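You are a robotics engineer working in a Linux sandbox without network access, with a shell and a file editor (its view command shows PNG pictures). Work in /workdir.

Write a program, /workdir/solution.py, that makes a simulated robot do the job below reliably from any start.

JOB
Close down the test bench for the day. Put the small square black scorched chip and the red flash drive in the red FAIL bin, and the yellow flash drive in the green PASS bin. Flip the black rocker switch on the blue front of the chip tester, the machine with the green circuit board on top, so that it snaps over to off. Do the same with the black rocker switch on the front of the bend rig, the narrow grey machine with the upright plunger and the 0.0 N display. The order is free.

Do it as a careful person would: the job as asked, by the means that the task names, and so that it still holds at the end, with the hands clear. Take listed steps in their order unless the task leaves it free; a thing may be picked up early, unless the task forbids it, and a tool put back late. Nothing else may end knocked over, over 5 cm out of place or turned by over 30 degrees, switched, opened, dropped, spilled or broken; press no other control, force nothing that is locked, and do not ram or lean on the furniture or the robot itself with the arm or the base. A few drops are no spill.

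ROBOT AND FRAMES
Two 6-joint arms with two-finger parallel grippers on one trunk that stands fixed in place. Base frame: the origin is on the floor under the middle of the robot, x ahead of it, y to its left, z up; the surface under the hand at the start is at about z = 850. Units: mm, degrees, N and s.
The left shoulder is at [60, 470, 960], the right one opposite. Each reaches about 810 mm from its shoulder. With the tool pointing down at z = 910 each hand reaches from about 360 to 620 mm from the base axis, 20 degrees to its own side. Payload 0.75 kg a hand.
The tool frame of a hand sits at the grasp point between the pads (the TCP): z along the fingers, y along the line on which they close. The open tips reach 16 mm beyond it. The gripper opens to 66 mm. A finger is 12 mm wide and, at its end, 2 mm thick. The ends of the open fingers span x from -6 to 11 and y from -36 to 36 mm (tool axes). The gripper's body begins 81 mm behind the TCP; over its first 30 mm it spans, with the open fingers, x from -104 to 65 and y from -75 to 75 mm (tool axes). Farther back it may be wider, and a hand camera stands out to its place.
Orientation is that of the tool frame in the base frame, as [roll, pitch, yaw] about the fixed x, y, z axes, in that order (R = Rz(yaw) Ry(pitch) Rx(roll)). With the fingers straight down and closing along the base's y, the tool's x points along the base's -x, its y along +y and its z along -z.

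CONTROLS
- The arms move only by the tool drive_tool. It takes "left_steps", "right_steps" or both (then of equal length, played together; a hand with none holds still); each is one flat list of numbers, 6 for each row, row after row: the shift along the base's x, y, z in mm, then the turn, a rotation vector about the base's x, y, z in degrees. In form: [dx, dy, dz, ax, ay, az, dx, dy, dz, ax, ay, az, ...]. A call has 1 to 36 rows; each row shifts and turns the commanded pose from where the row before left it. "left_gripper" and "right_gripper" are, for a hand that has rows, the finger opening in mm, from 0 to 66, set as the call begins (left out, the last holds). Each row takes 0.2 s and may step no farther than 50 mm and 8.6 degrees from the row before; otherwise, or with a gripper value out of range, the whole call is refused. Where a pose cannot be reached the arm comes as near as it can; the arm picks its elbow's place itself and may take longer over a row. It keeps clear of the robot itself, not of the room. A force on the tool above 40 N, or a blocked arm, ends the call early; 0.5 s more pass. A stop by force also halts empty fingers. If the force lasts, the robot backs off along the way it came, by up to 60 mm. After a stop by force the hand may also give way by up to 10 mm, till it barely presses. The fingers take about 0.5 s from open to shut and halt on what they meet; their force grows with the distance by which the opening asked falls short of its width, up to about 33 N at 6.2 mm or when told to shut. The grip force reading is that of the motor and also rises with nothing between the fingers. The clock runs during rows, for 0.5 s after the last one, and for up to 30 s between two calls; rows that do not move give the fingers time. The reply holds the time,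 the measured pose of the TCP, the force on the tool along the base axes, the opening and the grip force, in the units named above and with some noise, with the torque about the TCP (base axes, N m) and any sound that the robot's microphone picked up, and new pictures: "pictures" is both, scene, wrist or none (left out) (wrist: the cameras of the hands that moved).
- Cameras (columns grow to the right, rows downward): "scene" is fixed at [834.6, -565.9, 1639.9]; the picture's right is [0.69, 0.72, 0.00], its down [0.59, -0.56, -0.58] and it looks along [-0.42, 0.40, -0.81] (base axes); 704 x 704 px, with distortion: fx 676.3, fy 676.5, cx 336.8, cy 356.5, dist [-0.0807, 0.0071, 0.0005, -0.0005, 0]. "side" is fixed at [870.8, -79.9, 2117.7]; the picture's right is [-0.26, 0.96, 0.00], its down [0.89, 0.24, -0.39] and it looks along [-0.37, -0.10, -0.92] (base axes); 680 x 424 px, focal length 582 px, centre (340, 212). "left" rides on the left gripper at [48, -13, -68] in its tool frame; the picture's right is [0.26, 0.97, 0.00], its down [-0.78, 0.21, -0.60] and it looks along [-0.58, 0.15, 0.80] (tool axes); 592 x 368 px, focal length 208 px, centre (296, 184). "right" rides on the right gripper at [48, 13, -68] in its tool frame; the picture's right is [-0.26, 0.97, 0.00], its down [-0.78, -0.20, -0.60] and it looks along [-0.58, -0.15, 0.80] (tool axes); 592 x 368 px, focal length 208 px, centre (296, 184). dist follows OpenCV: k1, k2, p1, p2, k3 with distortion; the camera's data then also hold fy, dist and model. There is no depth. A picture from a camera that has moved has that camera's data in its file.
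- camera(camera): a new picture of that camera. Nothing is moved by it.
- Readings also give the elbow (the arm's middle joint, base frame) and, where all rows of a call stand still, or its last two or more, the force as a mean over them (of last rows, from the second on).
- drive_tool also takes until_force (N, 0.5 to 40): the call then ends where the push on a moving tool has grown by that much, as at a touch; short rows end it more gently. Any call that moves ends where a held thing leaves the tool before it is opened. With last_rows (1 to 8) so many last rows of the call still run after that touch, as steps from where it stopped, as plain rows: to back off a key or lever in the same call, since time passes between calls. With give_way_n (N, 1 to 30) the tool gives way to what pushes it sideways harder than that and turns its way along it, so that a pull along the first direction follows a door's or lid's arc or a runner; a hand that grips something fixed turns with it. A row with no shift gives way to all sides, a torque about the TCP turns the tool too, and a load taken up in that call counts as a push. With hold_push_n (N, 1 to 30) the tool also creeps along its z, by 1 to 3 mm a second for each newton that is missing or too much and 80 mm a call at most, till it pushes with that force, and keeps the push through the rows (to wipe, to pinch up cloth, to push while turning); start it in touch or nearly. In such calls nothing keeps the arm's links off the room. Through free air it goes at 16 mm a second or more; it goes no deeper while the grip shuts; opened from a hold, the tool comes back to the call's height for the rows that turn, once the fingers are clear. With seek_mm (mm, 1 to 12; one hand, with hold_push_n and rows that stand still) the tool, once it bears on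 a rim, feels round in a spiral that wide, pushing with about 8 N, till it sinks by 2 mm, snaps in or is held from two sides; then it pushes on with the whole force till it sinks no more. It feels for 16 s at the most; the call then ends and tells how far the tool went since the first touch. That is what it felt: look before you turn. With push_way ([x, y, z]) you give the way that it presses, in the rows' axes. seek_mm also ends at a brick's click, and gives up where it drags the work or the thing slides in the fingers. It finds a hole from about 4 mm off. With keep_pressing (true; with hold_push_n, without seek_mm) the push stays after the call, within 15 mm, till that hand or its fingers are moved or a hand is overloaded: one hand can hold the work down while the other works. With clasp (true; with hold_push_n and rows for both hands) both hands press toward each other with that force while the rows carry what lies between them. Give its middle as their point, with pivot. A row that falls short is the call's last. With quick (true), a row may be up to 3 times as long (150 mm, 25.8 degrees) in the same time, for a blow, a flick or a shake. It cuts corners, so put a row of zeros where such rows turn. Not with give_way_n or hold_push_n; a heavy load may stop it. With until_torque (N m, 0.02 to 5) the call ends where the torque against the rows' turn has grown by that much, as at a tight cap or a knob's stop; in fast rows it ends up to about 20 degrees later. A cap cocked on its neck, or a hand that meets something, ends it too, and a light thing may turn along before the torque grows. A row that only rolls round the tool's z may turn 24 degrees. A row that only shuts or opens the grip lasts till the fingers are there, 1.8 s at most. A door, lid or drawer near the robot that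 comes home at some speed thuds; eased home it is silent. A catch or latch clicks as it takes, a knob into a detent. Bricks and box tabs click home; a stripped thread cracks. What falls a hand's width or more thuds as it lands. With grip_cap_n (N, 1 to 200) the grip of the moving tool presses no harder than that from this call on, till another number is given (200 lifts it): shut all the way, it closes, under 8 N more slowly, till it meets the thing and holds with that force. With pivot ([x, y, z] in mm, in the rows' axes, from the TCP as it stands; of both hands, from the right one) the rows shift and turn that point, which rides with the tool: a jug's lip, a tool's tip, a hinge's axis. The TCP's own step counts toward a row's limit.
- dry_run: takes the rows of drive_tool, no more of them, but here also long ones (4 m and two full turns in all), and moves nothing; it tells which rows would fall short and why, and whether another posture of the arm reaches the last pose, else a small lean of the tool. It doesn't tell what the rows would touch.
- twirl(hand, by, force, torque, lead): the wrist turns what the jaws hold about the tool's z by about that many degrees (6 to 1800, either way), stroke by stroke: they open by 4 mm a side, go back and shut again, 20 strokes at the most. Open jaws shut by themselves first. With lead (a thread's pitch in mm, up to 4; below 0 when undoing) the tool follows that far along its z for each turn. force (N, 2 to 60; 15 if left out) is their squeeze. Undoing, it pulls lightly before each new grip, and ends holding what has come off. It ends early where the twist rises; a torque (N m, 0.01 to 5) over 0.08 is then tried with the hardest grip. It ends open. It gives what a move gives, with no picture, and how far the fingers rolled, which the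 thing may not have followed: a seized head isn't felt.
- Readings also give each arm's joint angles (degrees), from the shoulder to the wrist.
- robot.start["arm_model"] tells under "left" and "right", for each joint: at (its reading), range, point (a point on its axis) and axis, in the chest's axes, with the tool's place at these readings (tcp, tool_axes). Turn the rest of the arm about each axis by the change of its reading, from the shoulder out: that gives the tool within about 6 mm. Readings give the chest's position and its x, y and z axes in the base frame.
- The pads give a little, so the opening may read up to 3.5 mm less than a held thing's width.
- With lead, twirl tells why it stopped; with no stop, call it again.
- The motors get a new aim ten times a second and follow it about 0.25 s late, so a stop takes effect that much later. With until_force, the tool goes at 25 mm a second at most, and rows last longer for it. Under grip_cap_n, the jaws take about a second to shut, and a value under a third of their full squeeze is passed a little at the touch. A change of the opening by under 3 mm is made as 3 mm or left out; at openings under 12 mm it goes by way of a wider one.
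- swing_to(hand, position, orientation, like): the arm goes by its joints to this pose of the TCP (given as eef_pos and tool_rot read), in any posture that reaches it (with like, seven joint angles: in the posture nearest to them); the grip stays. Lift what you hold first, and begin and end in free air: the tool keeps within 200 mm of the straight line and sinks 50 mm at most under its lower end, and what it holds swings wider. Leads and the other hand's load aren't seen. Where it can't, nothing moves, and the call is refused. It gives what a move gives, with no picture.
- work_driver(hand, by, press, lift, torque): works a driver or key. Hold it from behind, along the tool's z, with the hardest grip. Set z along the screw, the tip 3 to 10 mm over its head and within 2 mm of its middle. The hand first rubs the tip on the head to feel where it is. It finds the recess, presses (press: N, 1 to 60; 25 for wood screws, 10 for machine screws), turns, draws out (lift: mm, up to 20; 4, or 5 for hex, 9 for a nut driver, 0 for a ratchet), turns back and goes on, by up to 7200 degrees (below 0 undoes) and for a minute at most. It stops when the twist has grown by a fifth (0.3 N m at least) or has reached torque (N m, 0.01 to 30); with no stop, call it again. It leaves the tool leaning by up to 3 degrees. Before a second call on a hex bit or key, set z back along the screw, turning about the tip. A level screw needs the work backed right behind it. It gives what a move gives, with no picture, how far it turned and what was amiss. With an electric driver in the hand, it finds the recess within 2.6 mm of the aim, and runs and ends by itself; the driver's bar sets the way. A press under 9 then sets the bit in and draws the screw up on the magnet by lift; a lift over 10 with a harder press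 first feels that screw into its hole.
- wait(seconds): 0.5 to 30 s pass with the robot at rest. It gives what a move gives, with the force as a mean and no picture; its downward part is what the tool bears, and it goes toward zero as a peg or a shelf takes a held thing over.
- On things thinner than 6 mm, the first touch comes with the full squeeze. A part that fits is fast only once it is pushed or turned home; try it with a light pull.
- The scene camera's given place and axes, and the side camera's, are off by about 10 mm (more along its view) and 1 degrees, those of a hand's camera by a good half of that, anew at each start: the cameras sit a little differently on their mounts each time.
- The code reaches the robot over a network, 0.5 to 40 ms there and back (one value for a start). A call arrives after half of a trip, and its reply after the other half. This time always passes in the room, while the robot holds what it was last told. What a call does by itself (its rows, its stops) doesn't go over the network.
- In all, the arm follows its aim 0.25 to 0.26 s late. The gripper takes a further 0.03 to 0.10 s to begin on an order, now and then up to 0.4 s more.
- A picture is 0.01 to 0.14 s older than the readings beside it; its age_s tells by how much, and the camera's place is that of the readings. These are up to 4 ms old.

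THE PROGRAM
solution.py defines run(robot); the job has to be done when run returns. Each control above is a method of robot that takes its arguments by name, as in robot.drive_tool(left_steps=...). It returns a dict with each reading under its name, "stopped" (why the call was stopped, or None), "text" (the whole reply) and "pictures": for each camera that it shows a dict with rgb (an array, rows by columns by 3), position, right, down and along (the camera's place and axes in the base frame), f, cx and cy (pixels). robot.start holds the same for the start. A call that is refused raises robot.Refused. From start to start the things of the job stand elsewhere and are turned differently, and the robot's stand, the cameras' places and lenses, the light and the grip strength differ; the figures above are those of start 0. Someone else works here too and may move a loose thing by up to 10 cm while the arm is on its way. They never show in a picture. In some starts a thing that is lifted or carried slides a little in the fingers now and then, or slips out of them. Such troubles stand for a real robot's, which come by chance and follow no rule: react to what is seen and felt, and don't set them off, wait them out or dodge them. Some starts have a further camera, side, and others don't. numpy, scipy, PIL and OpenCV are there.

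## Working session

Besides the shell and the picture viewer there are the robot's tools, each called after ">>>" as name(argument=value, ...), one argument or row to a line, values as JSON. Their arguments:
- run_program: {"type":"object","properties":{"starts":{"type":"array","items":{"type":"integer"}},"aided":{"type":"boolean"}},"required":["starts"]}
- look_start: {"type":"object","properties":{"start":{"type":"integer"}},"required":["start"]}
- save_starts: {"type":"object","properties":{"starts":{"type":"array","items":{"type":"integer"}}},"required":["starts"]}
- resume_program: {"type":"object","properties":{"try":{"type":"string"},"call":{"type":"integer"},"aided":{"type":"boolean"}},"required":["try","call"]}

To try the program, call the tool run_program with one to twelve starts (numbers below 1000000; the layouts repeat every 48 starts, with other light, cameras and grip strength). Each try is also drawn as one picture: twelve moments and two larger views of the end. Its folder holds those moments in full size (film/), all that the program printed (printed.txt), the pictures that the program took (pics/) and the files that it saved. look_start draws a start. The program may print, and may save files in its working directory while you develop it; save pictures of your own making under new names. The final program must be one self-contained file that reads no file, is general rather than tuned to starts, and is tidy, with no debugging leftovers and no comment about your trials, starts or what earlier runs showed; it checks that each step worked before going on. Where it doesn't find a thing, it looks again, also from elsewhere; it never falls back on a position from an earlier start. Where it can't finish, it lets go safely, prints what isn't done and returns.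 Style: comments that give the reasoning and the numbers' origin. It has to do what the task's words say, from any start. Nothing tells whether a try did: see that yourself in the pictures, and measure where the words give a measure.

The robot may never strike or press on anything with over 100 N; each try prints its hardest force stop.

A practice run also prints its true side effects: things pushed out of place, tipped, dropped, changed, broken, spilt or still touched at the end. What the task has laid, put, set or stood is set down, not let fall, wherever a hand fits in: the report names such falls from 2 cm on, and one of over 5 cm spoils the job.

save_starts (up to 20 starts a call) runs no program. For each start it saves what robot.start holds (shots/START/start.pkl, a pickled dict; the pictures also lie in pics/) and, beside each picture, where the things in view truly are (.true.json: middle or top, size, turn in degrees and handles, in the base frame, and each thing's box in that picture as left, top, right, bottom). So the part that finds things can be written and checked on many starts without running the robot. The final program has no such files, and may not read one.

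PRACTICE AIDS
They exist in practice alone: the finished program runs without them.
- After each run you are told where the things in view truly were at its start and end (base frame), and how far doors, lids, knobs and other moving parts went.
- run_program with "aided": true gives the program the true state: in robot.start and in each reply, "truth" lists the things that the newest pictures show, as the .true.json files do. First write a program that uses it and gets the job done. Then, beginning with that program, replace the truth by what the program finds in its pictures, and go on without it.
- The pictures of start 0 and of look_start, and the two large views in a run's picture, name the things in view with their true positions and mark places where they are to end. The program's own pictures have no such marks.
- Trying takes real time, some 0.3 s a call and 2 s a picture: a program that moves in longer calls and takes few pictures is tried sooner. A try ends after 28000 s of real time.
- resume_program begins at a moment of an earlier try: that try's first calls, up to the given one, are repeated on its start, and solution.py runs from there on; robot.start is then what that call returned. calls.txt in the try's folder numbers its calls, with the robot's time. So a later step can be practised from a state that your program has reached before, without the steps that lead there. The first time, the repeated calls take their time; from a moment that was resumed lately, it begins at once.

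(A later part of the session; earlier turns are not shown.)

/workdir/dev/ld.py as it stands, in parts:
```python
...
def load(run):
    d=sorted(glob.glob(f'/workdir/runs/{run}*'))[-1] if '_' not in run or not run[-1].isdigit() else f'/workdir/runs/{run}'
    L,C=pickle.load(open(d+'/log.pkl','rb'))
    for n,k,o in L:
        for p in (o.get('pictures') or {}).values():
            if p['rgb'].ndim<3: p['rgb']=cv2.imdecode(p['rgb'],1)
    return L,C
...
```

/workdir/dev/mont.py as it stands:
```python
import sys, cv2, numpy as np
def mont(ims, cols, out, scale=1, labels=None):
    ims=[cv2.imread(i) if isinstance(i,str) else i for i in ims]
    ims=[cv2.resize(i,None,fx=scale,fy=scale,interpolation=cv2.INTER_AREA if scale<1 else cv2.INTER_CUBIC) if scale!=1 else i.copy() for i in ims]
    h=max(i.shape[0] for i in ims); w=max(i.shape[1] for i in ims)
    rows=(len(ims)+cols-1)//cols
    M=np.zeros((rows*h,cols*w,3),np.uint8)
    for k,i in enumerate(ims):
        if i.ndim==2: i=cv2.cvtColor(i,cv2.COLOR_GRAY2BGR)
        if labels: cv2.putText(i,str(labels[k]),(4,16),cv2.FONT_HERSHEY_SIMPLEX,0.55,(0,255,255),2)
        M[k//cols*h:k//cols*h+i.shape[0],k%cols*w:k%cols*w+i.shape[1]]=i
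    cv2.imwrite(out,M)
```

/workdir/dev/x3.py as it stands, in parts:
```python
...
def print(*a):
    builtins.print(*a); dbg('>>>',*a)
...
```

```bash
cd /workdir && cat dev/t_regrip.py dev/t_seq.py dev/x3.py dev/dg.sh dev/jb.py mk.sh mkfinal.sh
```

```text
from t_seq import *
def one(s):
    J=job_for(s); out=f'{s:2d} '
    chip,box=J.known[CHIP],J.known[FAIL_BIN]
    arm,relay=J.choose_arm(chip,box); g=J.grasp_plan(arm,chip)
    if not g: return out+'NOGRASP'
    load=Load.of(chip,g.pose); del J.known[CHIP]; p=J.bin_plan(arm,load,box)
    lean=np.degrees(np.arctan2(-load.up[0],-load.up[2])); out+=f'{arm.side[0]}{g.cost:.0f} l{lean:.0f} b{p and round(p.cost)}'+'~'*relay
    for d in sorted([J.known[k] for k in DRIVES if k in J.known],key=lambda d:np.linalg.norm(d.place-chip.place)):
        q=plan_grasp(arm.side,J.room(arm,d.kind),d,lean+np.arange(-15,16,5),(0,-10,10))
        if not q: out+=' none'; continue
        p=J.bin_plan(arm,Load.of(Found(CHIP,d.place,0,1,BENCH+9),q.pose),box)
        out+=f' [d{np.linalg.norm(d.place-chip.place):.0f} r{np.linalg.norm(turn_between(g.pose[1],q.pose[1])):.0f} c{q.cost:.0f} b{p and round(p.cost)}]'
    return out
if __name__=='__main__':
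    cv2.setNumThreads(1)
    print('\n'.join(Pool(2).map(one,range(40))))
from t_plan import *
import sys
class Rb: start=pickle.load(open('../shots/0/start.pkl','rb'))
def job_for(s):
    W,P=WS[s]; J=Job(Rb); J.known=dict(W); J.trace={k:t.place for k,t in W.items()}
    for a in J.arms: a.panels={i:p for i,p in enumerate(P)}
    return J
def one(s):
    J=job_for(s); out=f'{s:2d} '; t=time.time()
    for k,b in SORTING:
        if k not in J.known: out+=' ? |'; continue
        arm,relay=J.choose_arm(J.known[k],J.known[b]); arm.calibrated=True
        g=J.grasp_plan(arm,J.known[k])
        if not g: out+=' NOGRASP |'; continue
        out+=f'{arm.side[0].upper()}{g.cost:.0f}'; load=Load.of(J.known[k],g.pose)
        if relay:
            arm=J.other(arm); arm.calibrated=True; out+='~'
            load=Load.of(Found(k,np.zeros(2),0,1),(np.array([0,0,866.]),tool_turn(0,10)))
        p=J.bin_plan(arm,load,J.known[b])
        if not p: out+=' NOBIN |'; continue
        gap=p.gap(Room([J.known[b]],[]),load.outline); tilt=np.degrees(np.arccos(min(1,p.pose[1][2]@load.up)))
        J.known[k]=load.lying(p.pose,BIN_FLOOR); x,y=in_frame_of(J.known[b],J.known[k].place)
        out+=f'>{p.cost:.0f} ({x:.0f},{y:.0f}) g{gap:.0f} t{tilt:.0f}'
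        if k is RED_DRIVE: out+=f' sep{beyond_outline(J.known[k],J.known[CHIP].place):.0f}'
        out+=' | '
    return out+f'{time.time()-t:.0f}s'
if __name__=='__main__':
    cv2.setNumThreads(1)
    print('\n'.join(Pool(2).map(one,eval(sys.argv[1]))))


# ---- dev helpers
import pickle, builtins, traceback, time
np.set_printoptions(precision=1,suppress=True,linewidth=200)
LOG=[]
def dbg(*a):
    with open('dbg.txt','a') as f: builtins.print(len(LOG)-1,*a,file=f)
def print(*a):
    builtins.print(*a); dbg('>>>',*a)
class Spy:
    def __init__(s,r): s.r=r; s.start=r.start; s.Refused=r.Refused; LOG.append(('start',{},r.start))
    def __getattr__(s,n):
        def f(**k):
            o=getattr(s.r,n)(**k); LOG.append((n,k,o))
            if o.get('stopped') or o.get('heard'): dbg('!!!',o.get('stopped'),o.get('heard'))
            return o
        return f
_run=run; JOBS=[]
_init=Job.__init__
def _i(self,r): _init(self,r); JOBS.append(self)
Job.__init__=_i
def run(robot):
    try: _run(Spy(robot))
    finally:
        dbg('clock',LOG[-1][2].get('clock'),'cpu',time.process_time())
        for n,k,o in LOG:
            for p in (o.get('pictures') or {}).values(): p['rgb']=cv2.imencode('.jpg',np.asarray(p['rgb']),[1,98,cv2.IMWRITE_JPEG_SAMPLING_FACTOR,cv2.IMWRITE_JPEG_SAMPLING_FACTOR_444])[1]
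        pickle.dump((LOG,{a.side:(a.joint_error,a.mount) for a in JOBS[0].arms}),open('log.pkl','wb'))
#!/bin/sh
# dg.sh RUN FROM TO [exclude-regex]
sed -E 's/np\.float64\(([^)]*)\)/\1/g; s/([0-9]\.[0-9]{2})[0-9]+/\1/g; s/array//g; s/ +/ /g; s/flash drive/fd/; s/scorched //' /workdir/runs/$1/dbg.txt | awk -v a=$2 -v b=$3 '$1>=a && $1<=b' | grep -Ev "${4:-zzzz}" | cut -c1-170
from ld import *
class Rb: pass
def job(run,upto=60):
    L,C=load(run); r=Rb(); r.start=L[0][2]; J=Job(r)
    for a in J.arms:
        a.joint_error,a.mount=C[a.side]
        vs=[a.view(Reading.of(a.side,o)) for n,k,o in L[1:upto] if a.side in (o.get('pictures') or {})][:8]
        if vs: a.mat=mat_colour(vs)
    return L,J
cd /workdir; cat parts/p*.py dev/x3.py > solution.py; python3 -m py_compile solution.py
cd /workdir; cat parts/p*.py | grep -v 'dbg(' > solution.py; python3 -m py_compile solution.py; awk 'length>100{print FILENAME": "FNR" too long"}' solution.py; wc -l solution.py
```

```bash
cd /workdir/dev && sed -i "s/'~'\*relay/'~'*bool(relay)/" t_regrip.py && time python3 t_regrip.py && time python3 t_seq.py 'range(40)'
```

```text
 0 r2 l5 b33 [d93 r19 c4 b35] [d282 r116 c7 b34]
 1 r10 l15 b43 [d121 r111 c7 b44] [d221 r76 c5 b44]
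 2 l1 l0 b41 [d128 r0 c2 b41] [d268 r95 c5 b41]
 3 l29 l25 bNone~ [d94 r124 c18 bNone] [d250 r19 c4 bNone]
 4 l20 l20 b45 [d90 r53 c2 b50] [d201 r46 c2 b50]
 5 l65 l25 b39 [d67 r41 c43 b39] [d136 r34 c7 b30]
 6 r60 l15 b39 [d49 r57 c4 b39] [d220 r35 c0 b39]
 7 r3 l5 b45 [d185 r52 c7 b44] [d216 r19 c3 b44]
 8 r6 l10 b39 [d81 r58 c7 b36] [d237 r28 c3 b36]
 9 l3 l0 b41 [d97 r65 c2 b41] [d100 r49 c2 b41]
10 l2 l0 b31 [d95 r82 c33 b46] [d242 r39 c1 b31]
11 r3 l5 b37 [d148 r115 c10 b37] [d171 r89 c6 b36]
12 r4 l0 b40 [d60 r112 c6 b40] [d178 r37 c1 b40]
13 l2 l0 b36 [d65 r8 c2 b36] [d234 r62 c4 b36]
14 l3 l0 b39 [d108 r63 c1 b39] [d211 r26 c3 b39]
15 r9 l15 b44 [d98 r61 c4 b43] [d179 r15 c2 b43]
16 r41 l20 b37 [d53 r44 c17 b37] [d249 r39 c6 b39]
17 r5 l10 b39 [d101 r21 c1 b40] [d312 r19 c24 b31]
18 r4 l0 b39 [d96 r61 c2 b39] [d312 r52 c2 b39]
19 r7 l10 b39 [d101 r53 c1 b38] [d229 r114 c5 b38]
20 l1 l0 b30 [d64 r49 c3 b30] [d131 r77 c5 b30]
21 r22 l5 b33 [d53 r59 c1 b31] [d254 r9 c7 b31]
22 l104 l-30 bNone~ [d267 r110 c13 bNone] [d280 r174 c9 bNone]
23 r17 l20 b45 [d150 r17 c5 b42] [d299 r17 c5 b42]
24 r34 l30 b50 [d102 r15 c85 b40] [d260 r131 c16 b40]
25 l3 l0 b39 [d242 r22 c17 b43] [d249 r65 c3 b39]
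26 l2 l0 b35 [d158 r66 c6 b35] [d248 r1 c0 b35]
27 r1 l0 b39 [d77 r59 c3 b39] [d79 r6 c2 b39]
28 r3 l0 b28 [d75 r20 c4 b28] [d190 r36 c5 b28]
29 l1 l0 b44 [d115 r55 c4 b44] [d286 r16 c3 b44]
30 r8 l15 b34 [d78 r8 c16 b35] [d202 r109 c7 b34]
31 l27 l25 b69 [d84 r33 c4 b75] [d238 r44 c6 b75]
32 r7 l10 b37 [d103 r100 c5 b34] [d297 r14 c6 b36]
33 r16 l5 b40 [d76 r120 c17 b46] [d273 r142 c3 b39]
34 r3 l5 b41 [d186 r10 c13 b41] [d266 r62 c6 b39]
35 l0 l0 b35 [d145 r20 c11 b50] [d184 r96 c7 b35]
36 l1 l0 b38 [d82 r14 c0 b38] [d116 r67 c6 b38]
37 r2 l5 b39 [d169 r73 c6 b38] [d221 r80 c6 b38]
38 r51 l30 b50 [d143 r55 c153 b83] [d197 r25 c31 b46]
39 l1 l0 b31 [d96 r79 c7 b31] [d150 r54 c7 b31]
 0 R2>33 (-36,14) g16 t15 | R7>8 (12,-0) g16 t0 sep39 | R4>18 (-1,-1) g15 t5 | 3s
 1 R10>43 (-36,-13) g16 t16 | R7>15 (12,-0) g16 t0 sep37 | R5>15 (1,1) g16 t5 | 4s
 2 L1>41 (36,-14) g15 t15 | L5>13 (0,0) g16 t0 sep29 | L2>10 (0,0) g17 t0 | 5s
 3 L29~>37 (-36,-18) g16 t16 | R28>29 (13,1) g16 t15 sep21 | L1>9 (0,0) g16 t0 | 7s
 4 L20>45 (-36,-0) g16 t16 | L1>40 (-12,4) g14 t15 sep15 | L2>19 (1,-1) g15 t5 | 9s
 5 L65>39 (36,0) g16 t18 | L5>17 (-12,0) g15 t0 sep32 | L43>26 (1,1) g16 t15 | 5s
 6 R60>39 (-36,-14) g16 t15 | R0>12 (12,0) g16 t0 sep30 | R4>51 (1,4) g13 t15 | 5s
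 7 R3>45 (-35,-0) g11 t5 | R7>13 (12,0) g16 t0 sep33 | R3>51 (20,-0) g14 t15 | 5s
 8 R6>39 (-12,-14) g18 t0 | R3>23 (-1,-1) g13 t5 sep-6 | R7>80 (1,4) g13 t21 | 6s
 9 L3>41 (36,-14) g14 t15 | L2>12 (-0,0) g17 t0 sep26 | L2>8 (0,0) g17 t0 | 4s
10 L2>31 (-36,-0) g15 t15 | L1>9 (12,0) g17 t0 sep38 | L32>28 (4,0) g19 t20 | 3s
11 R3>37 (36,-13) g15 t16 | R6>9 (0,-0) g16 t0 sep28 | R10>24 (-21,0) g16 t10 | 3s
12 R4>40 (36,0) g16 t15 | R1>13 (-12,-0) g16 t0 sep34 | R6>10 (-0,0) g16 t0 | 3s
13 L2>36 (-24,-14) g19 t15 | L4>12 (12,0) g16 t0 sep29 | L2>12 (0,0) g17 t0 | 3s
14 L3>39 (36,0) g15 t15 | L3>12 (-12,-0) g16 t0 sep34 | L1>12 (0,0) g16 t0 | 4s
15 R9>44 (36,13) g16 t16 | R2>15 (-12,0) g16 t0 sep30 | R4>31 (12,-0) g17 t15 | 4s
16 R41>37 (36,14) g16 t16 | R4>11 (-12,-0) g16 t0 sep37 | R17>23 (15,0) g17 t15 | 4s
17 R5>39 (47,0) g10 t5 | R24>9 (-14,-0) g17 t9 sep37 | R1>10 (0,0) g16 t0 | 3s
18 R4>39 (-36,-14) g16 t15 | R2>14 (12,-0) g17 t0 sep38 | R2>10 (0,0) g16 t0 | 4s
19 R7>39 (-36,13) g15 t16 | R5>9 (12,0) g16 t0 sep38 | R1>38 (11,2) g13 t10 | 5s
20 L1>30 (-36,-0) g16 t15 | L5>9 (12,0) g16 t0 sep38 | L3>8 (-0,-0) g17 t0 | 3s
21 R22>33 (-36,-1) g16 t16 | R7>12 (12,-0) g16 t0 sep35 | R1>98 (-1,4) g12 t25 | 4s
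22 L104~>41 (-36,2) g16 t15 | L2~>14 (12,-0) g17 t10 sep29 | L7>13 (1,-1) g16 t5 | 5s
23 R17>45 (-36,14) g16 t16 | R3>11 (12,0) g16 t0 sep38 | R3>5 (0,0) g17 t0 | 3s
24 R34>50 (24,14) g15 t10 | R7>18 (-11,1) g16 t5 sep14 | R83~>18 (24,-0) g17 t10 | 5s
25 L3>39 (-36,14) g15 t15 | L15>20 (-3,0) g17 t15 sep11 | L3>8 (0,0) g16 t0 | 5s
26 L2>35 (36,0) g15 t15 | L0>9 (-12,0) g17 t0 sep38 | L6>11 (0,-0) g17 t0 | 2s
27 R1>39 (-24,-14) g18 t15 | R2>15 (12,-0) g16 t0 sep24 | R3>15 (11,1) g16 t5 | 4s
28 R3>28 (36,0) g16 t15 | R5>10 (-12,0) g16 t0 sep38 | R4>134 (-10,-3) g9 t30 | 3s
29 L1>44 (36,-14) g14 t15 | L3>9 (-0,0) g16 t0 sep27 | L4>10 (0,0) g17 t0 | 3s
30 R8>34 (36,-0) g16 t15 | R7>13 (-12,-0) g16 t0 sep38 | R16~>37 (-0,-1) g15 t16 | 5s
31 L27>69 (-36,-0) g7 t10 | L2>58 (-0,1) g15 t16 sep27 | L2>14 (0,-1) g15 t5 | 9s
32 R7>37 (-36,1) g16 t16 | R6>15 (1,1) g15 t5 sep23 | R5>51 (-24,4) g14 t15 | 5s
33 R16>40 (-35,0) g11 t5 | R3>13 (12,0) g17 t0 sep37 | R17>75 (-12,-14) g7 t5 | 5s
34 R3>41 (-36,-1) g15 t16 | R6>6 (12,0) g17 t0 sep39 | R0>14 (0,1) g15 t5 | 4s
35 L0>35 (36,0) g15 t15 | L11>22 (4,0) g18 t15 sep9 | L7>7 (0,0) g17 t0 | 3s
36 L1>38 (24,14) g18 t15 | L6>15 (-12,0) g16 t0 sep28 | L0>9 (0,0) g16 t0 | 5s
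37 R2>39 (36,0) g16 t15 | R6>13 (-12,-0) g17 t0 sep39 | R6>12 (-12,-0) g17 t0 | 4s
38 R51>50 (-24,14) g13 t10 | R31>31 (-1,-1) g16 t15 sep18 | L5>11 (0,0) g16 t0 | 7s
39 L1>31 (36,0) g16 t15 | L7>10 (-12,0) g16 t0 sep38 | L7>8 (0,0) g16 t0 | 4s
real	1m5.919s
user	2m0.240s
sys	0m0.084s

real	1m31.270s
user	2m54.215s
sys	0m0.108s
```

```bash
cd /workdir && sh mk.sh && echo ok
```

```text
ok
```

>>> run_program(
  starts=[48,52,5],
  aided=true,
)

```text
start 48: the program ran to its end; ended at 240 s after 154 calls; force stops 1, the hardest at 40 N; side effects: none; picture: runs/032_start48/film.png
truly, at the start (base frame, mm): chip tester power switch middle [739.0, -152.0, 888.0], turned to 7.0 degrees (shut -7.0, open 7.0); bend rig power switch middle [755.0, -385.0, 883.0], turned to 7.0 degrees (shut -7.0, open 7.0); flash drive middle [282.0, -280.0, 855.0], turned 124.0 degrees; fail bin middle [398.0, -372.0, 875.0], turned -160.0 degrees; flash drive middle [476.0, -247.0, 855.0], turned -8.0 degrees; pass bin middle [323.0, 10.0, 875.0], turned 142.0 degrees; scorched chip middle [562.0, -230.0, 852.0], turned -172.0 degrees; test board middle [565.0, -349.0, 852.0], turned -83.0 degrees; flash module middle [555.0, -495.0, 851.0], turned -81.0 degrees; test bench drives drawer middle [372.0, -155.0, 667.0], slid to 0.0 (shut 0.0, open 380.0); flash module middle [609.0, -486.0, 851.0], turned -92.0 degrees; memory card middle [567.0, -594.0, 852.0], turned -76.0 degrees; test board middle [670.0, -347.0, 852.0], turned -90.0 degrees; log book middle [641.0, 215.0, 874.0], turned -84.0 degrees; log book middle [641.0, 215.0, 858.0], turned -83.0 degrees; memory module middle [681.0, -506.0, 852.0], turned -84.0 degrees
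truly, at the end (base frame, mm): chip tester power switch middle [739.0, -152.0, 888.0], turned to -7.0 degrees (shut -7.0, open 7.0); bend rig power switch middle [755.0, -385.0, 883.0], turned to -7.0 degrees (shut -7.0, open 7.0); flash drive middle [408.0, -381.0, 858.0], turned 16.0 degrees; fail bin middle [398.0, -372.0, 875.0], turned -160.0 degrees; flash drive middle [323.0, 20.0, 858.0], turned 107.0 degrees; pass bin middle [323.0, 10.0, 875.0], turned 142.0 degrees; scorched chip middle [389.0, -341.0, 855.0], turned -160.0 degrees; flash module middle [555.0, -495.0, 851.0], turned -81.0 degrees; test board middle [565.0, -349.0, 852.0], turned -83.0 degrees; memory card middle [567.0, -594.0, 852.0], turned -76.0 degrees; flash module middle [609.0, -486.0, 851.0], turned -92.0 degrees; memory module middle [681.0, -506.0, 852.0], turned -84.0 degrees; test board middle [670.0, -347.0, 852.0], turned -90.0 degrees; log book middle [641.0, 215.0, 874.0], turned -84.0 degrees; cleanroom wiper middle [611.0, -720.0, 853.0], its own corners [[551.0, -673.0, 851.0], [550.0, -679.0, 851.0], [555.0, -680.0, 852.0], [561.0, -676.0, 854.0]], 30% lying open; log book middle [641.0, 215.0, 858.0], turned -83.0 degrees
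truly, parts that move: chip tester power switch turns from -7 (shut) to 7 (open) degrees: 7 at the start, -7 to 7 on the way, -7 at the end; bend rig power switch turns from -7 (shut) to 7 (open) degrees: 7 at the start, -7 to 7 on the way, -7 at the end; test bench drives drawer slides from 0 (shut) to 380 (open) mm: 0 at the start, 0 to 0 on the way, 0 at the end; bend rig zero button slides from 0 (shut) to 2 (open) mm: -0 at the start, -0 to -0 on the way, -0 at the end; chip tester start button slides from 0 (shut) to 2 (open) mm: -0 at the start, -0 to -0 on the way, -0 at the end; bend rig ram slides from 0 (shut) to 20 (open) mm: -0 at the start, -0 to -0 on the way, -0 at the end; chip tester test dial turns from -30 (shut) to 30 (open) degrees: -30 at the start, -30 to -30 on the way, -30 at the end; test bench modules drawer slides from 0 (shut) to 380 (open) mm: 0 at the start, 0 to 0 on the way, 0 at the end
The bench is closed down.

start 52: the program ran to its end; ended at 301 s after 177 calls; force stops 0; side effects: none; picture: runs/032_start52/film.png
truly, at the start (base frame, mm): chip tester power switch middle [719.0, 130.0, 888.0], turned to 7.0 degrees (shut -7.0, open 7.0); bend rig power switch middle [710.0, -102.0, 883.0], turned to 7.0 degrees (shut -7.0, open 7.0); flash drive middle [353.0, 138.0, 855.0], turned -58.0 degrees; fail bin middle [310.0, -82.0, 875.0], turned 131.0 degrees; flash drive middle [445.0, 62.0, 855.0], turned 115.0 degrees; pass bin middle [411.0, 338.0, 875.0], turned 77.0 degrees; scorched chip middle [537.0, 70.0, 852.0], turned -104.0 degrees; test board middle [524.0, -71.0, 852.0], turned -89.0 degrees; chip tester test dial middle [717.0, 241.0, 894.0], turned to -30.0 degrees (shut -30.0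, open 30.0); chip tester start button middle [723.0, 174.0, 899.0], slid to -0.0 (shut 0.0, open 2.0); flash module middle [498.0, -215.0, 851.0], turned -87.0 degrees; plastic tweezers middle [670.0, 74.0, 854.0], turned -84.0 degrees; flash module middle [553.0, -212.0, 851.0], turned -98.0 degrees; log book middle [662.0, 506.0, 874.0], turned -90.0 degrees; log book middle [661.0, 506.0, 858.0], turned -90.0 degrees; memory card middle [499.0, -315.0, 852.0], turned -82.0 degrees
truly, at the end (base frame, mm): chip tester power switch middle [719.0, 130.0, 888.0], turned to -7.0 degrees (shut -7.0, open 7.0); bend rig power switch middle [710.0, -102.0, 883.0], turned to -7.0 degrees (shut -7.0, open 7.0); flash drive middle [326.0, -80.0, 858.0], turned -45.0 degrees; fail bin middle [310.0, -82.0, 875.0], turned 131.0 degrees; flash drive middle [412.0, 345.0, 858.0], turned 100.0 degrees; pass bin middle [411.0, 338.0, 875.0], turned 77.0 degrees; scorched chip middle [333.0, -52.0, 855.0], turned -140.0 degrees; cleanroom wiper middle [531.0, -421.0, 853.0], its own corners [[477.0, -368.0, 851.0], [475.0, -373.0, 851.0], [479.0, -375.0, 852.0], [486.0, -371.0, 854.0]], 30% lying open; solid-state drive middle [519.0, -591.0, 855.0], turned 0.0 degrees; memory card middle [499.0, -315.0, 852.0], turned -82.0 degrees; solvent dispenser middle [629.0, -580.0, 894.0], turned -92.0 degrees; solid-state drive middle [515.0, -696.0, 855.0], turned -3.0 degrees; log book middle [662.0, 506.0, 874.0], turned -90.0 degrees; antistatic brush middle [655.0, -425.0, 857.0], turned -89.0 degrees; log book middle [661.0, 506.0, 858.0], turned -90.0 degrees; flash module middle [498.0, -215.0, 851.0], turned -87.0 degrees
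truly, parts that move: chip tester power switch turns from -7 (shut) to 7 (open) degrees: 7 at the start, -7 to 7 on the way, -7 at the end; bend rig power switch turns from -7 (shut) to 7 (open) degrees: 7 at the start, -7 to 7 on the way, -7 at the end; chip tester test dial turns from -30 (shut) to 30 (open) degrees: -30 at the start, -30 to -30 on the way, -30 at the end; chip tester start button slides from 0 (shut) to 2 (open) mm: -0 at the start, -0 to -0 on the way, -0 at the end; chip tester socket lid turns from 0 (shut) to 105 (open) degrees: -0 at the start, -0 to -0 on the way, -0 at the end; desiccator nitrogen valve turns from 0 (shut) to 90 (open) degrees: -0 at the start, -0 to -0 on the way, -0 at the end; bend rig zero button slides from 0 (shut) to 2 (open) mm: -0 at the start, -0 to -0 on the way, -0 at the end; desiccator door turns from 0 (shut) to 105 (open) degrees: 0 at the start, 0 to 0 on the way, 0 at the end
The bench is closed down.

start 5: the program ran to its end; ended at 288 s after 185 calls; force stops 0; side effects: none; picture: runs/032_start5/film.png
truly, at the start (base frame, mm): chip tester power switch middle [712.0, 127.0, 888.0], turned to 7.0 degrees (shut -7.0, open 7.0); bend rig power switch middle [719.0, -106.0, 883.0], turned to 7.0 degrees (shut -7.0, open 7.0); flash drive middle [449.0, 129.0, 855.0], turned -6.0 degrees; fail bin middle [378.0, -4.0, 875.0], turned -86.0 degrees; flash drive middle [585.0, 112.0, 855.0], turned 102.0 degrees; pass bin middle [495.0, 293.0, 875.0], turned 4.0 degrees; scorched chip middle [552.0, 48.0, 852.0], turned -127.0 degrees; test board middle [556.0, -75.0, 852.0], turned -85.0 degrees; flash module middle [540.0, -221.0, 851.0], turned -83.0 degrees; flash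 module middle [595.0, -214.0, 851.0], turned -94.0 degrees; memory card middle [547.0, -320.0, 852.0], turned -78.0 degrees
truly, at the end (base frame, mm): chip tester power switch middle [712.0, 127.0, 888.0], turned to -7.0 degrees (shut -7.0, open 7.0); bend rig power switch middle [719.0, -106.0, 883.0], turned to -7.0 degrees (shut -7.0, open 7.0); flash drive middle [372.0, -10.0, 858.0], turned -86.0 degrees; fail bin middle [371.0, -1.0, 875.0], turned -84.0 degrees; flash drive middle [489.0, 297.0, 858.0], turned 159.0 degrees; pass bin middle [497.0, 292.0, 875.0], turned 4.0 degrees; scorched chip middle [407.0, 7.0, 855.0], turned -167.0 degrees; cleanroom wiper middle [562.0, -435.0, 853.0], its own corners [[504.0, -386.0, 851.0], [502.0, -392.0, 851.0], [507.0, -393.0, 852.0], [514.0, -389.0, 854.0]], 30% lying open; memory card middle [547.0, -320.0, 852.0], turned -78.0 degrees; solid-state drive middle [585.0, -594.0, 855.0], turned 4.0 degrees; log book middle [630.0, 498.0, 874.0], turned -87.0 degrees; log book middle [629.0, 498.0, 858.0], turned -86.0 degrees; flash module middle [540.0, -221.0, 851.0], turned -83.0 degrees; solid-state drive middle [588.0, -699.0, 855.0], turned 1.0 degrees; solvent dispenser middle [695.0, -576.0, 894.0], turned -88.0 degrees; desiccator door middle [763.0, -391.0, 1114.0], turned to 0.0 degrees (shut 0.0, open 105.0)
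truly, parts that move: chip tester power switch turns from -7 (shut) to 7 (open) degrees: 7 at the start, -7 to 7 on the way, -7 at the end; bend rig power switch turns from -7 (shut) to 7 (open) degrees: 7 at the start, -7 to 7 on the way, -7 at the end; chip tester test dial turns from -30 (shut) to 30 (open) degrees: -30 at the start, -30 to -30 on the way, -30 at the end; chip tester start button slides from 0 (shut) to 2 (open) mm: -0 at the start, -0 to -0 on the way, -0 at the end; test bench drives drawer slides from 0 (shut) to 380 (open) mm: 0 at the start, 0 to 0 on the way, 0 at the end; chip tester socket lid turns from 0 (shut) to 105 (open) degrees: -0 at the start, -0 to -0 on the way, -0 at the end; bend rig zero button slides from 0 (shut) to 2 (open) mm: -0 at the start, -0 to -0 on the way, -0 at the end; bend rig ram slides from 0 (shut) to 20 (open) mm: -0 at the start, -0 to -0 on the way, -0 at the end
The bench is closed down.
```

```bash
cd /workdir/dev; for s in 48 52 5; do echo == $s; sh dg.sh 032_start$s 0 75 'see |panel|locate|choice'; done
```

```text
== 48
20 cal right 8 [ 40.3 9.3 -62.1] [ 0. 0.4 -0. -3.1 1.8 -0.3] 640
24 grasp 1.53 [ 564.2 -241. 866. ] 51.0 [24.4 46.7 54.2 0. 79.1 18.4]
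26 close 1 [-0.2 -0.2] 1 0.82 [-2.2 -1.8 -1.7]
28 close 0.45 [0. 0.5] 0 0.83 [0. 1.7 4.3]
30 close 0.18 [-0.2 0.2] 1 0.83 [-0.4 1. 0.6]
33 landed -2.09
34 close 0 [-0.4 1. ] 0 0.79 [-0. 1.6 -2.1]
35 width 25.9
35 rest yellow fd (4.21, ([ 472.1, -256.2, 866.2]), 43.0)
39 drive [-1.4 -0.5] [-1.4 -0.6 -0. ] 0.55 [ 4.6 -2.7 45.4]
44 landed 2.97
44 off [-0.4 2.1 11.9]
49 down [-1.7 -0.6 -2. ]
50 width 25.9
50 release 37.78 [ 388.1 -350. 876.7] [ 11.7 9.9 115.9 17.6 57.8 -18.8]
55 landed -0.10
64 grasp 45.89 [ 284.4 -289.9 866. ] 43.0 [ 38.7 -0.1 130.4 0. 49.6 -84.3]
68 close 1 [-3.8 0.1] 0 0.94 [-0.6 0.4 -2.2]
70 close 0.45 [-4.1 0.3] 0 0.94 [-0.9 1.1 7.8]
72 close 0.18 [-4. -0.1] 0 0.89 [0.1 0.9 1. ]
75 landed -0.78
== 52
20 cal left 8 [ 57.4 -16.5 -67. ] [-0. 0.5 -0.5 -2.4 -3.2 -0.6] 503
24 grasp 24.35 [545.4 62. 867.9] 51.0 [-43.7 49. 53.1 14.1 56.4 -34.3]
27 close 1 [-3.2 -0.2] 1 0.89 [-0.5 -0.4 -2. ]
29 close 0.45 [-4.2 -0.1] -2 0.89 [-1. -2.8 6.3]
31 close 0.18 [-5.4 0.5] 3 0.87 [-1.5 1.9 -3.5]
37 landed -3.13
38 close 0 [-6.2 0.5] 0 0.83 [ 1.8 -1.1 -3.1]
39 width 25.8
39 rest yellow fd (6.13, ([458.4, 46.6, 867.3]), 43.0)
43 drive [-3.2 1.3] [-2.8 0.6 -0. ] 0.71 [-1.8 4.5 47.8]
45 landed 0.61
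45 off [-1.5 0.8 8.5]
51 down [ 1.6 -2.1 -3.9]
52 width 25.8
52 release 45.91 [341.9 -68.5 878.2] [-68.6 53.6 41.2 19.8 77.2 -23.8]
57 landed -1.87
== 5
20 cal left 8 [ 44.5 -10.6 -63.7] [-0. 0.6 -0. 2.5 -2.9 2.9] 219
24 grasp 68.08 [564.1 58.4 867.9] 51.0 [-39.8 47.5 57.6 2.7 45. -5.2]
27 close 1 [-1.2 1.8] 0 0.87 [1.7 0.4 0.8]
29 close 0.45 [-2.9 2.6] 0 0.87 [-1.6 0.4 -0.1]
31 close 0.18 [-4.4 3. ] 1 0.86 [-0.5 -1. -0.7]
39 landed -6.03
40 close 0 [-6.4 3.8] 2 0.72 [ 3.2 -2.8 -6. ]
41 width 26.0
41 rest yellow fd (84.23, ([596.5, 113.3, 870.7]), 43.0)
45 drive [-1.2 4.5] [-0.4 3.1 -0. ] 0.81 [-6.4 16.4 57.9]
48 landed 1.39
48 off [ 1. -0.3 6.4]
55 down [ 1.5 -0.4 -6.5]
56 width 25.5
56 release 30.20 [425.9 1.7 878.2] [-54.1 40. 66.9 7.8 53.2 24.9]
61 landed -4.79
70 grasp 6.95 [459.2 135.7 866.3] 43.0 [-37.9 45.8 56.4 -5.3 86.3 -31.2]
73 close 1 [0.7 0. ] 0 0.88 [ 0.7 -0.1 -1.4]
75 close 0.45 [0.1 0.1] 0 0.84 [1.9 0.4 0.4]
```

```bash
cd /workdir/dev && cat ld.py | head -50
```

```text
import glob,pickle,json,time
exec(''.join(open(f).read() for f in sorted(glob.glob('/workdir/parts/p*.py'))))
from mont import mont
np.set_printoptions(precision=2,suppress=True,linewidth=200)
def nominal_mount(r):
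    c=given_camera(r.picture); return r.pose[1].T@(c[0]-r.pose[0]),r.pose[1].T@c[1]
def dbg(*a): pass
def load(run):
    d=sorted(glob.glob(f'/workdir/runs/{run}*'))[-1] if '_' not in run or not run[-1].isdigit() else f'/workdir/runs/{run}'
    L,C=pickle.load(open(d+'/log.pkl','rb'))
    for n,k,o in L:
        for p in (o.get('pictures') or {}).values():
            if p['rgb'].ndim<3: p['rgb']=cv2.imdecode(p['rgb'],1)
    return L,C
def pics(L,ids,out,cols=3,scale=1):
    ims=[];lab=[]
    for i in ids:
        for c,p in (L[i][2].get('pictures') or {}).items(): ims.append(np.ascontiguousarray(p['rgb'][...,::-1])); lab.append(f'{i} {c}')
    mont(ims,cols,'/workdir/v/'+out,scale,lab)
def trace(L,C,h,a,b):
    for i in range(a,b+1):
        n,k,o=L[i]; r=Reading.of(h,o); p,R=r.true_pose(C[h][0]); s=np.reshape(k.get(h+'_steps',[0]*6),(-1,6))
        print(i,len(s),s.sum(0).round(1),p.round(1),'F',o[h+'_wrist_force'],'w',r.opening,r.joints,(o['stopped'] or '')[:40])
```

```bash
cd /workdir/dev && cat > t_x.py <<'E'
from ld import *
ims=[];lab=[]
for run,ids in (('032_start48',(39,52,53)),('032_start52',(43,54,55)),('032_start5',(45,58,59))):
    L,C=load(run)
    print([i for i in range(30,70) if L[i][2].get('pictures')])
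    for i in ids:
        for c,p in (L[i][2].get('pictures') or {}).items(): ims.append(np.ascontiguousarray(p['rgb'][60:300,150:450,::-1])); lab.append(f'{run[-2:]} {i}')
mont(ims,3,'/workdir/v/a.png',1.3,lab)
E
python3 t_x.py
```

```text
[30, 34, 39, 53, 54, 60, 62, 64, 68]
[31, 38, 43, 55, 56, 63, 65, 67, 69]
[31, 40, 45, 59, 60, 66, 68]
```

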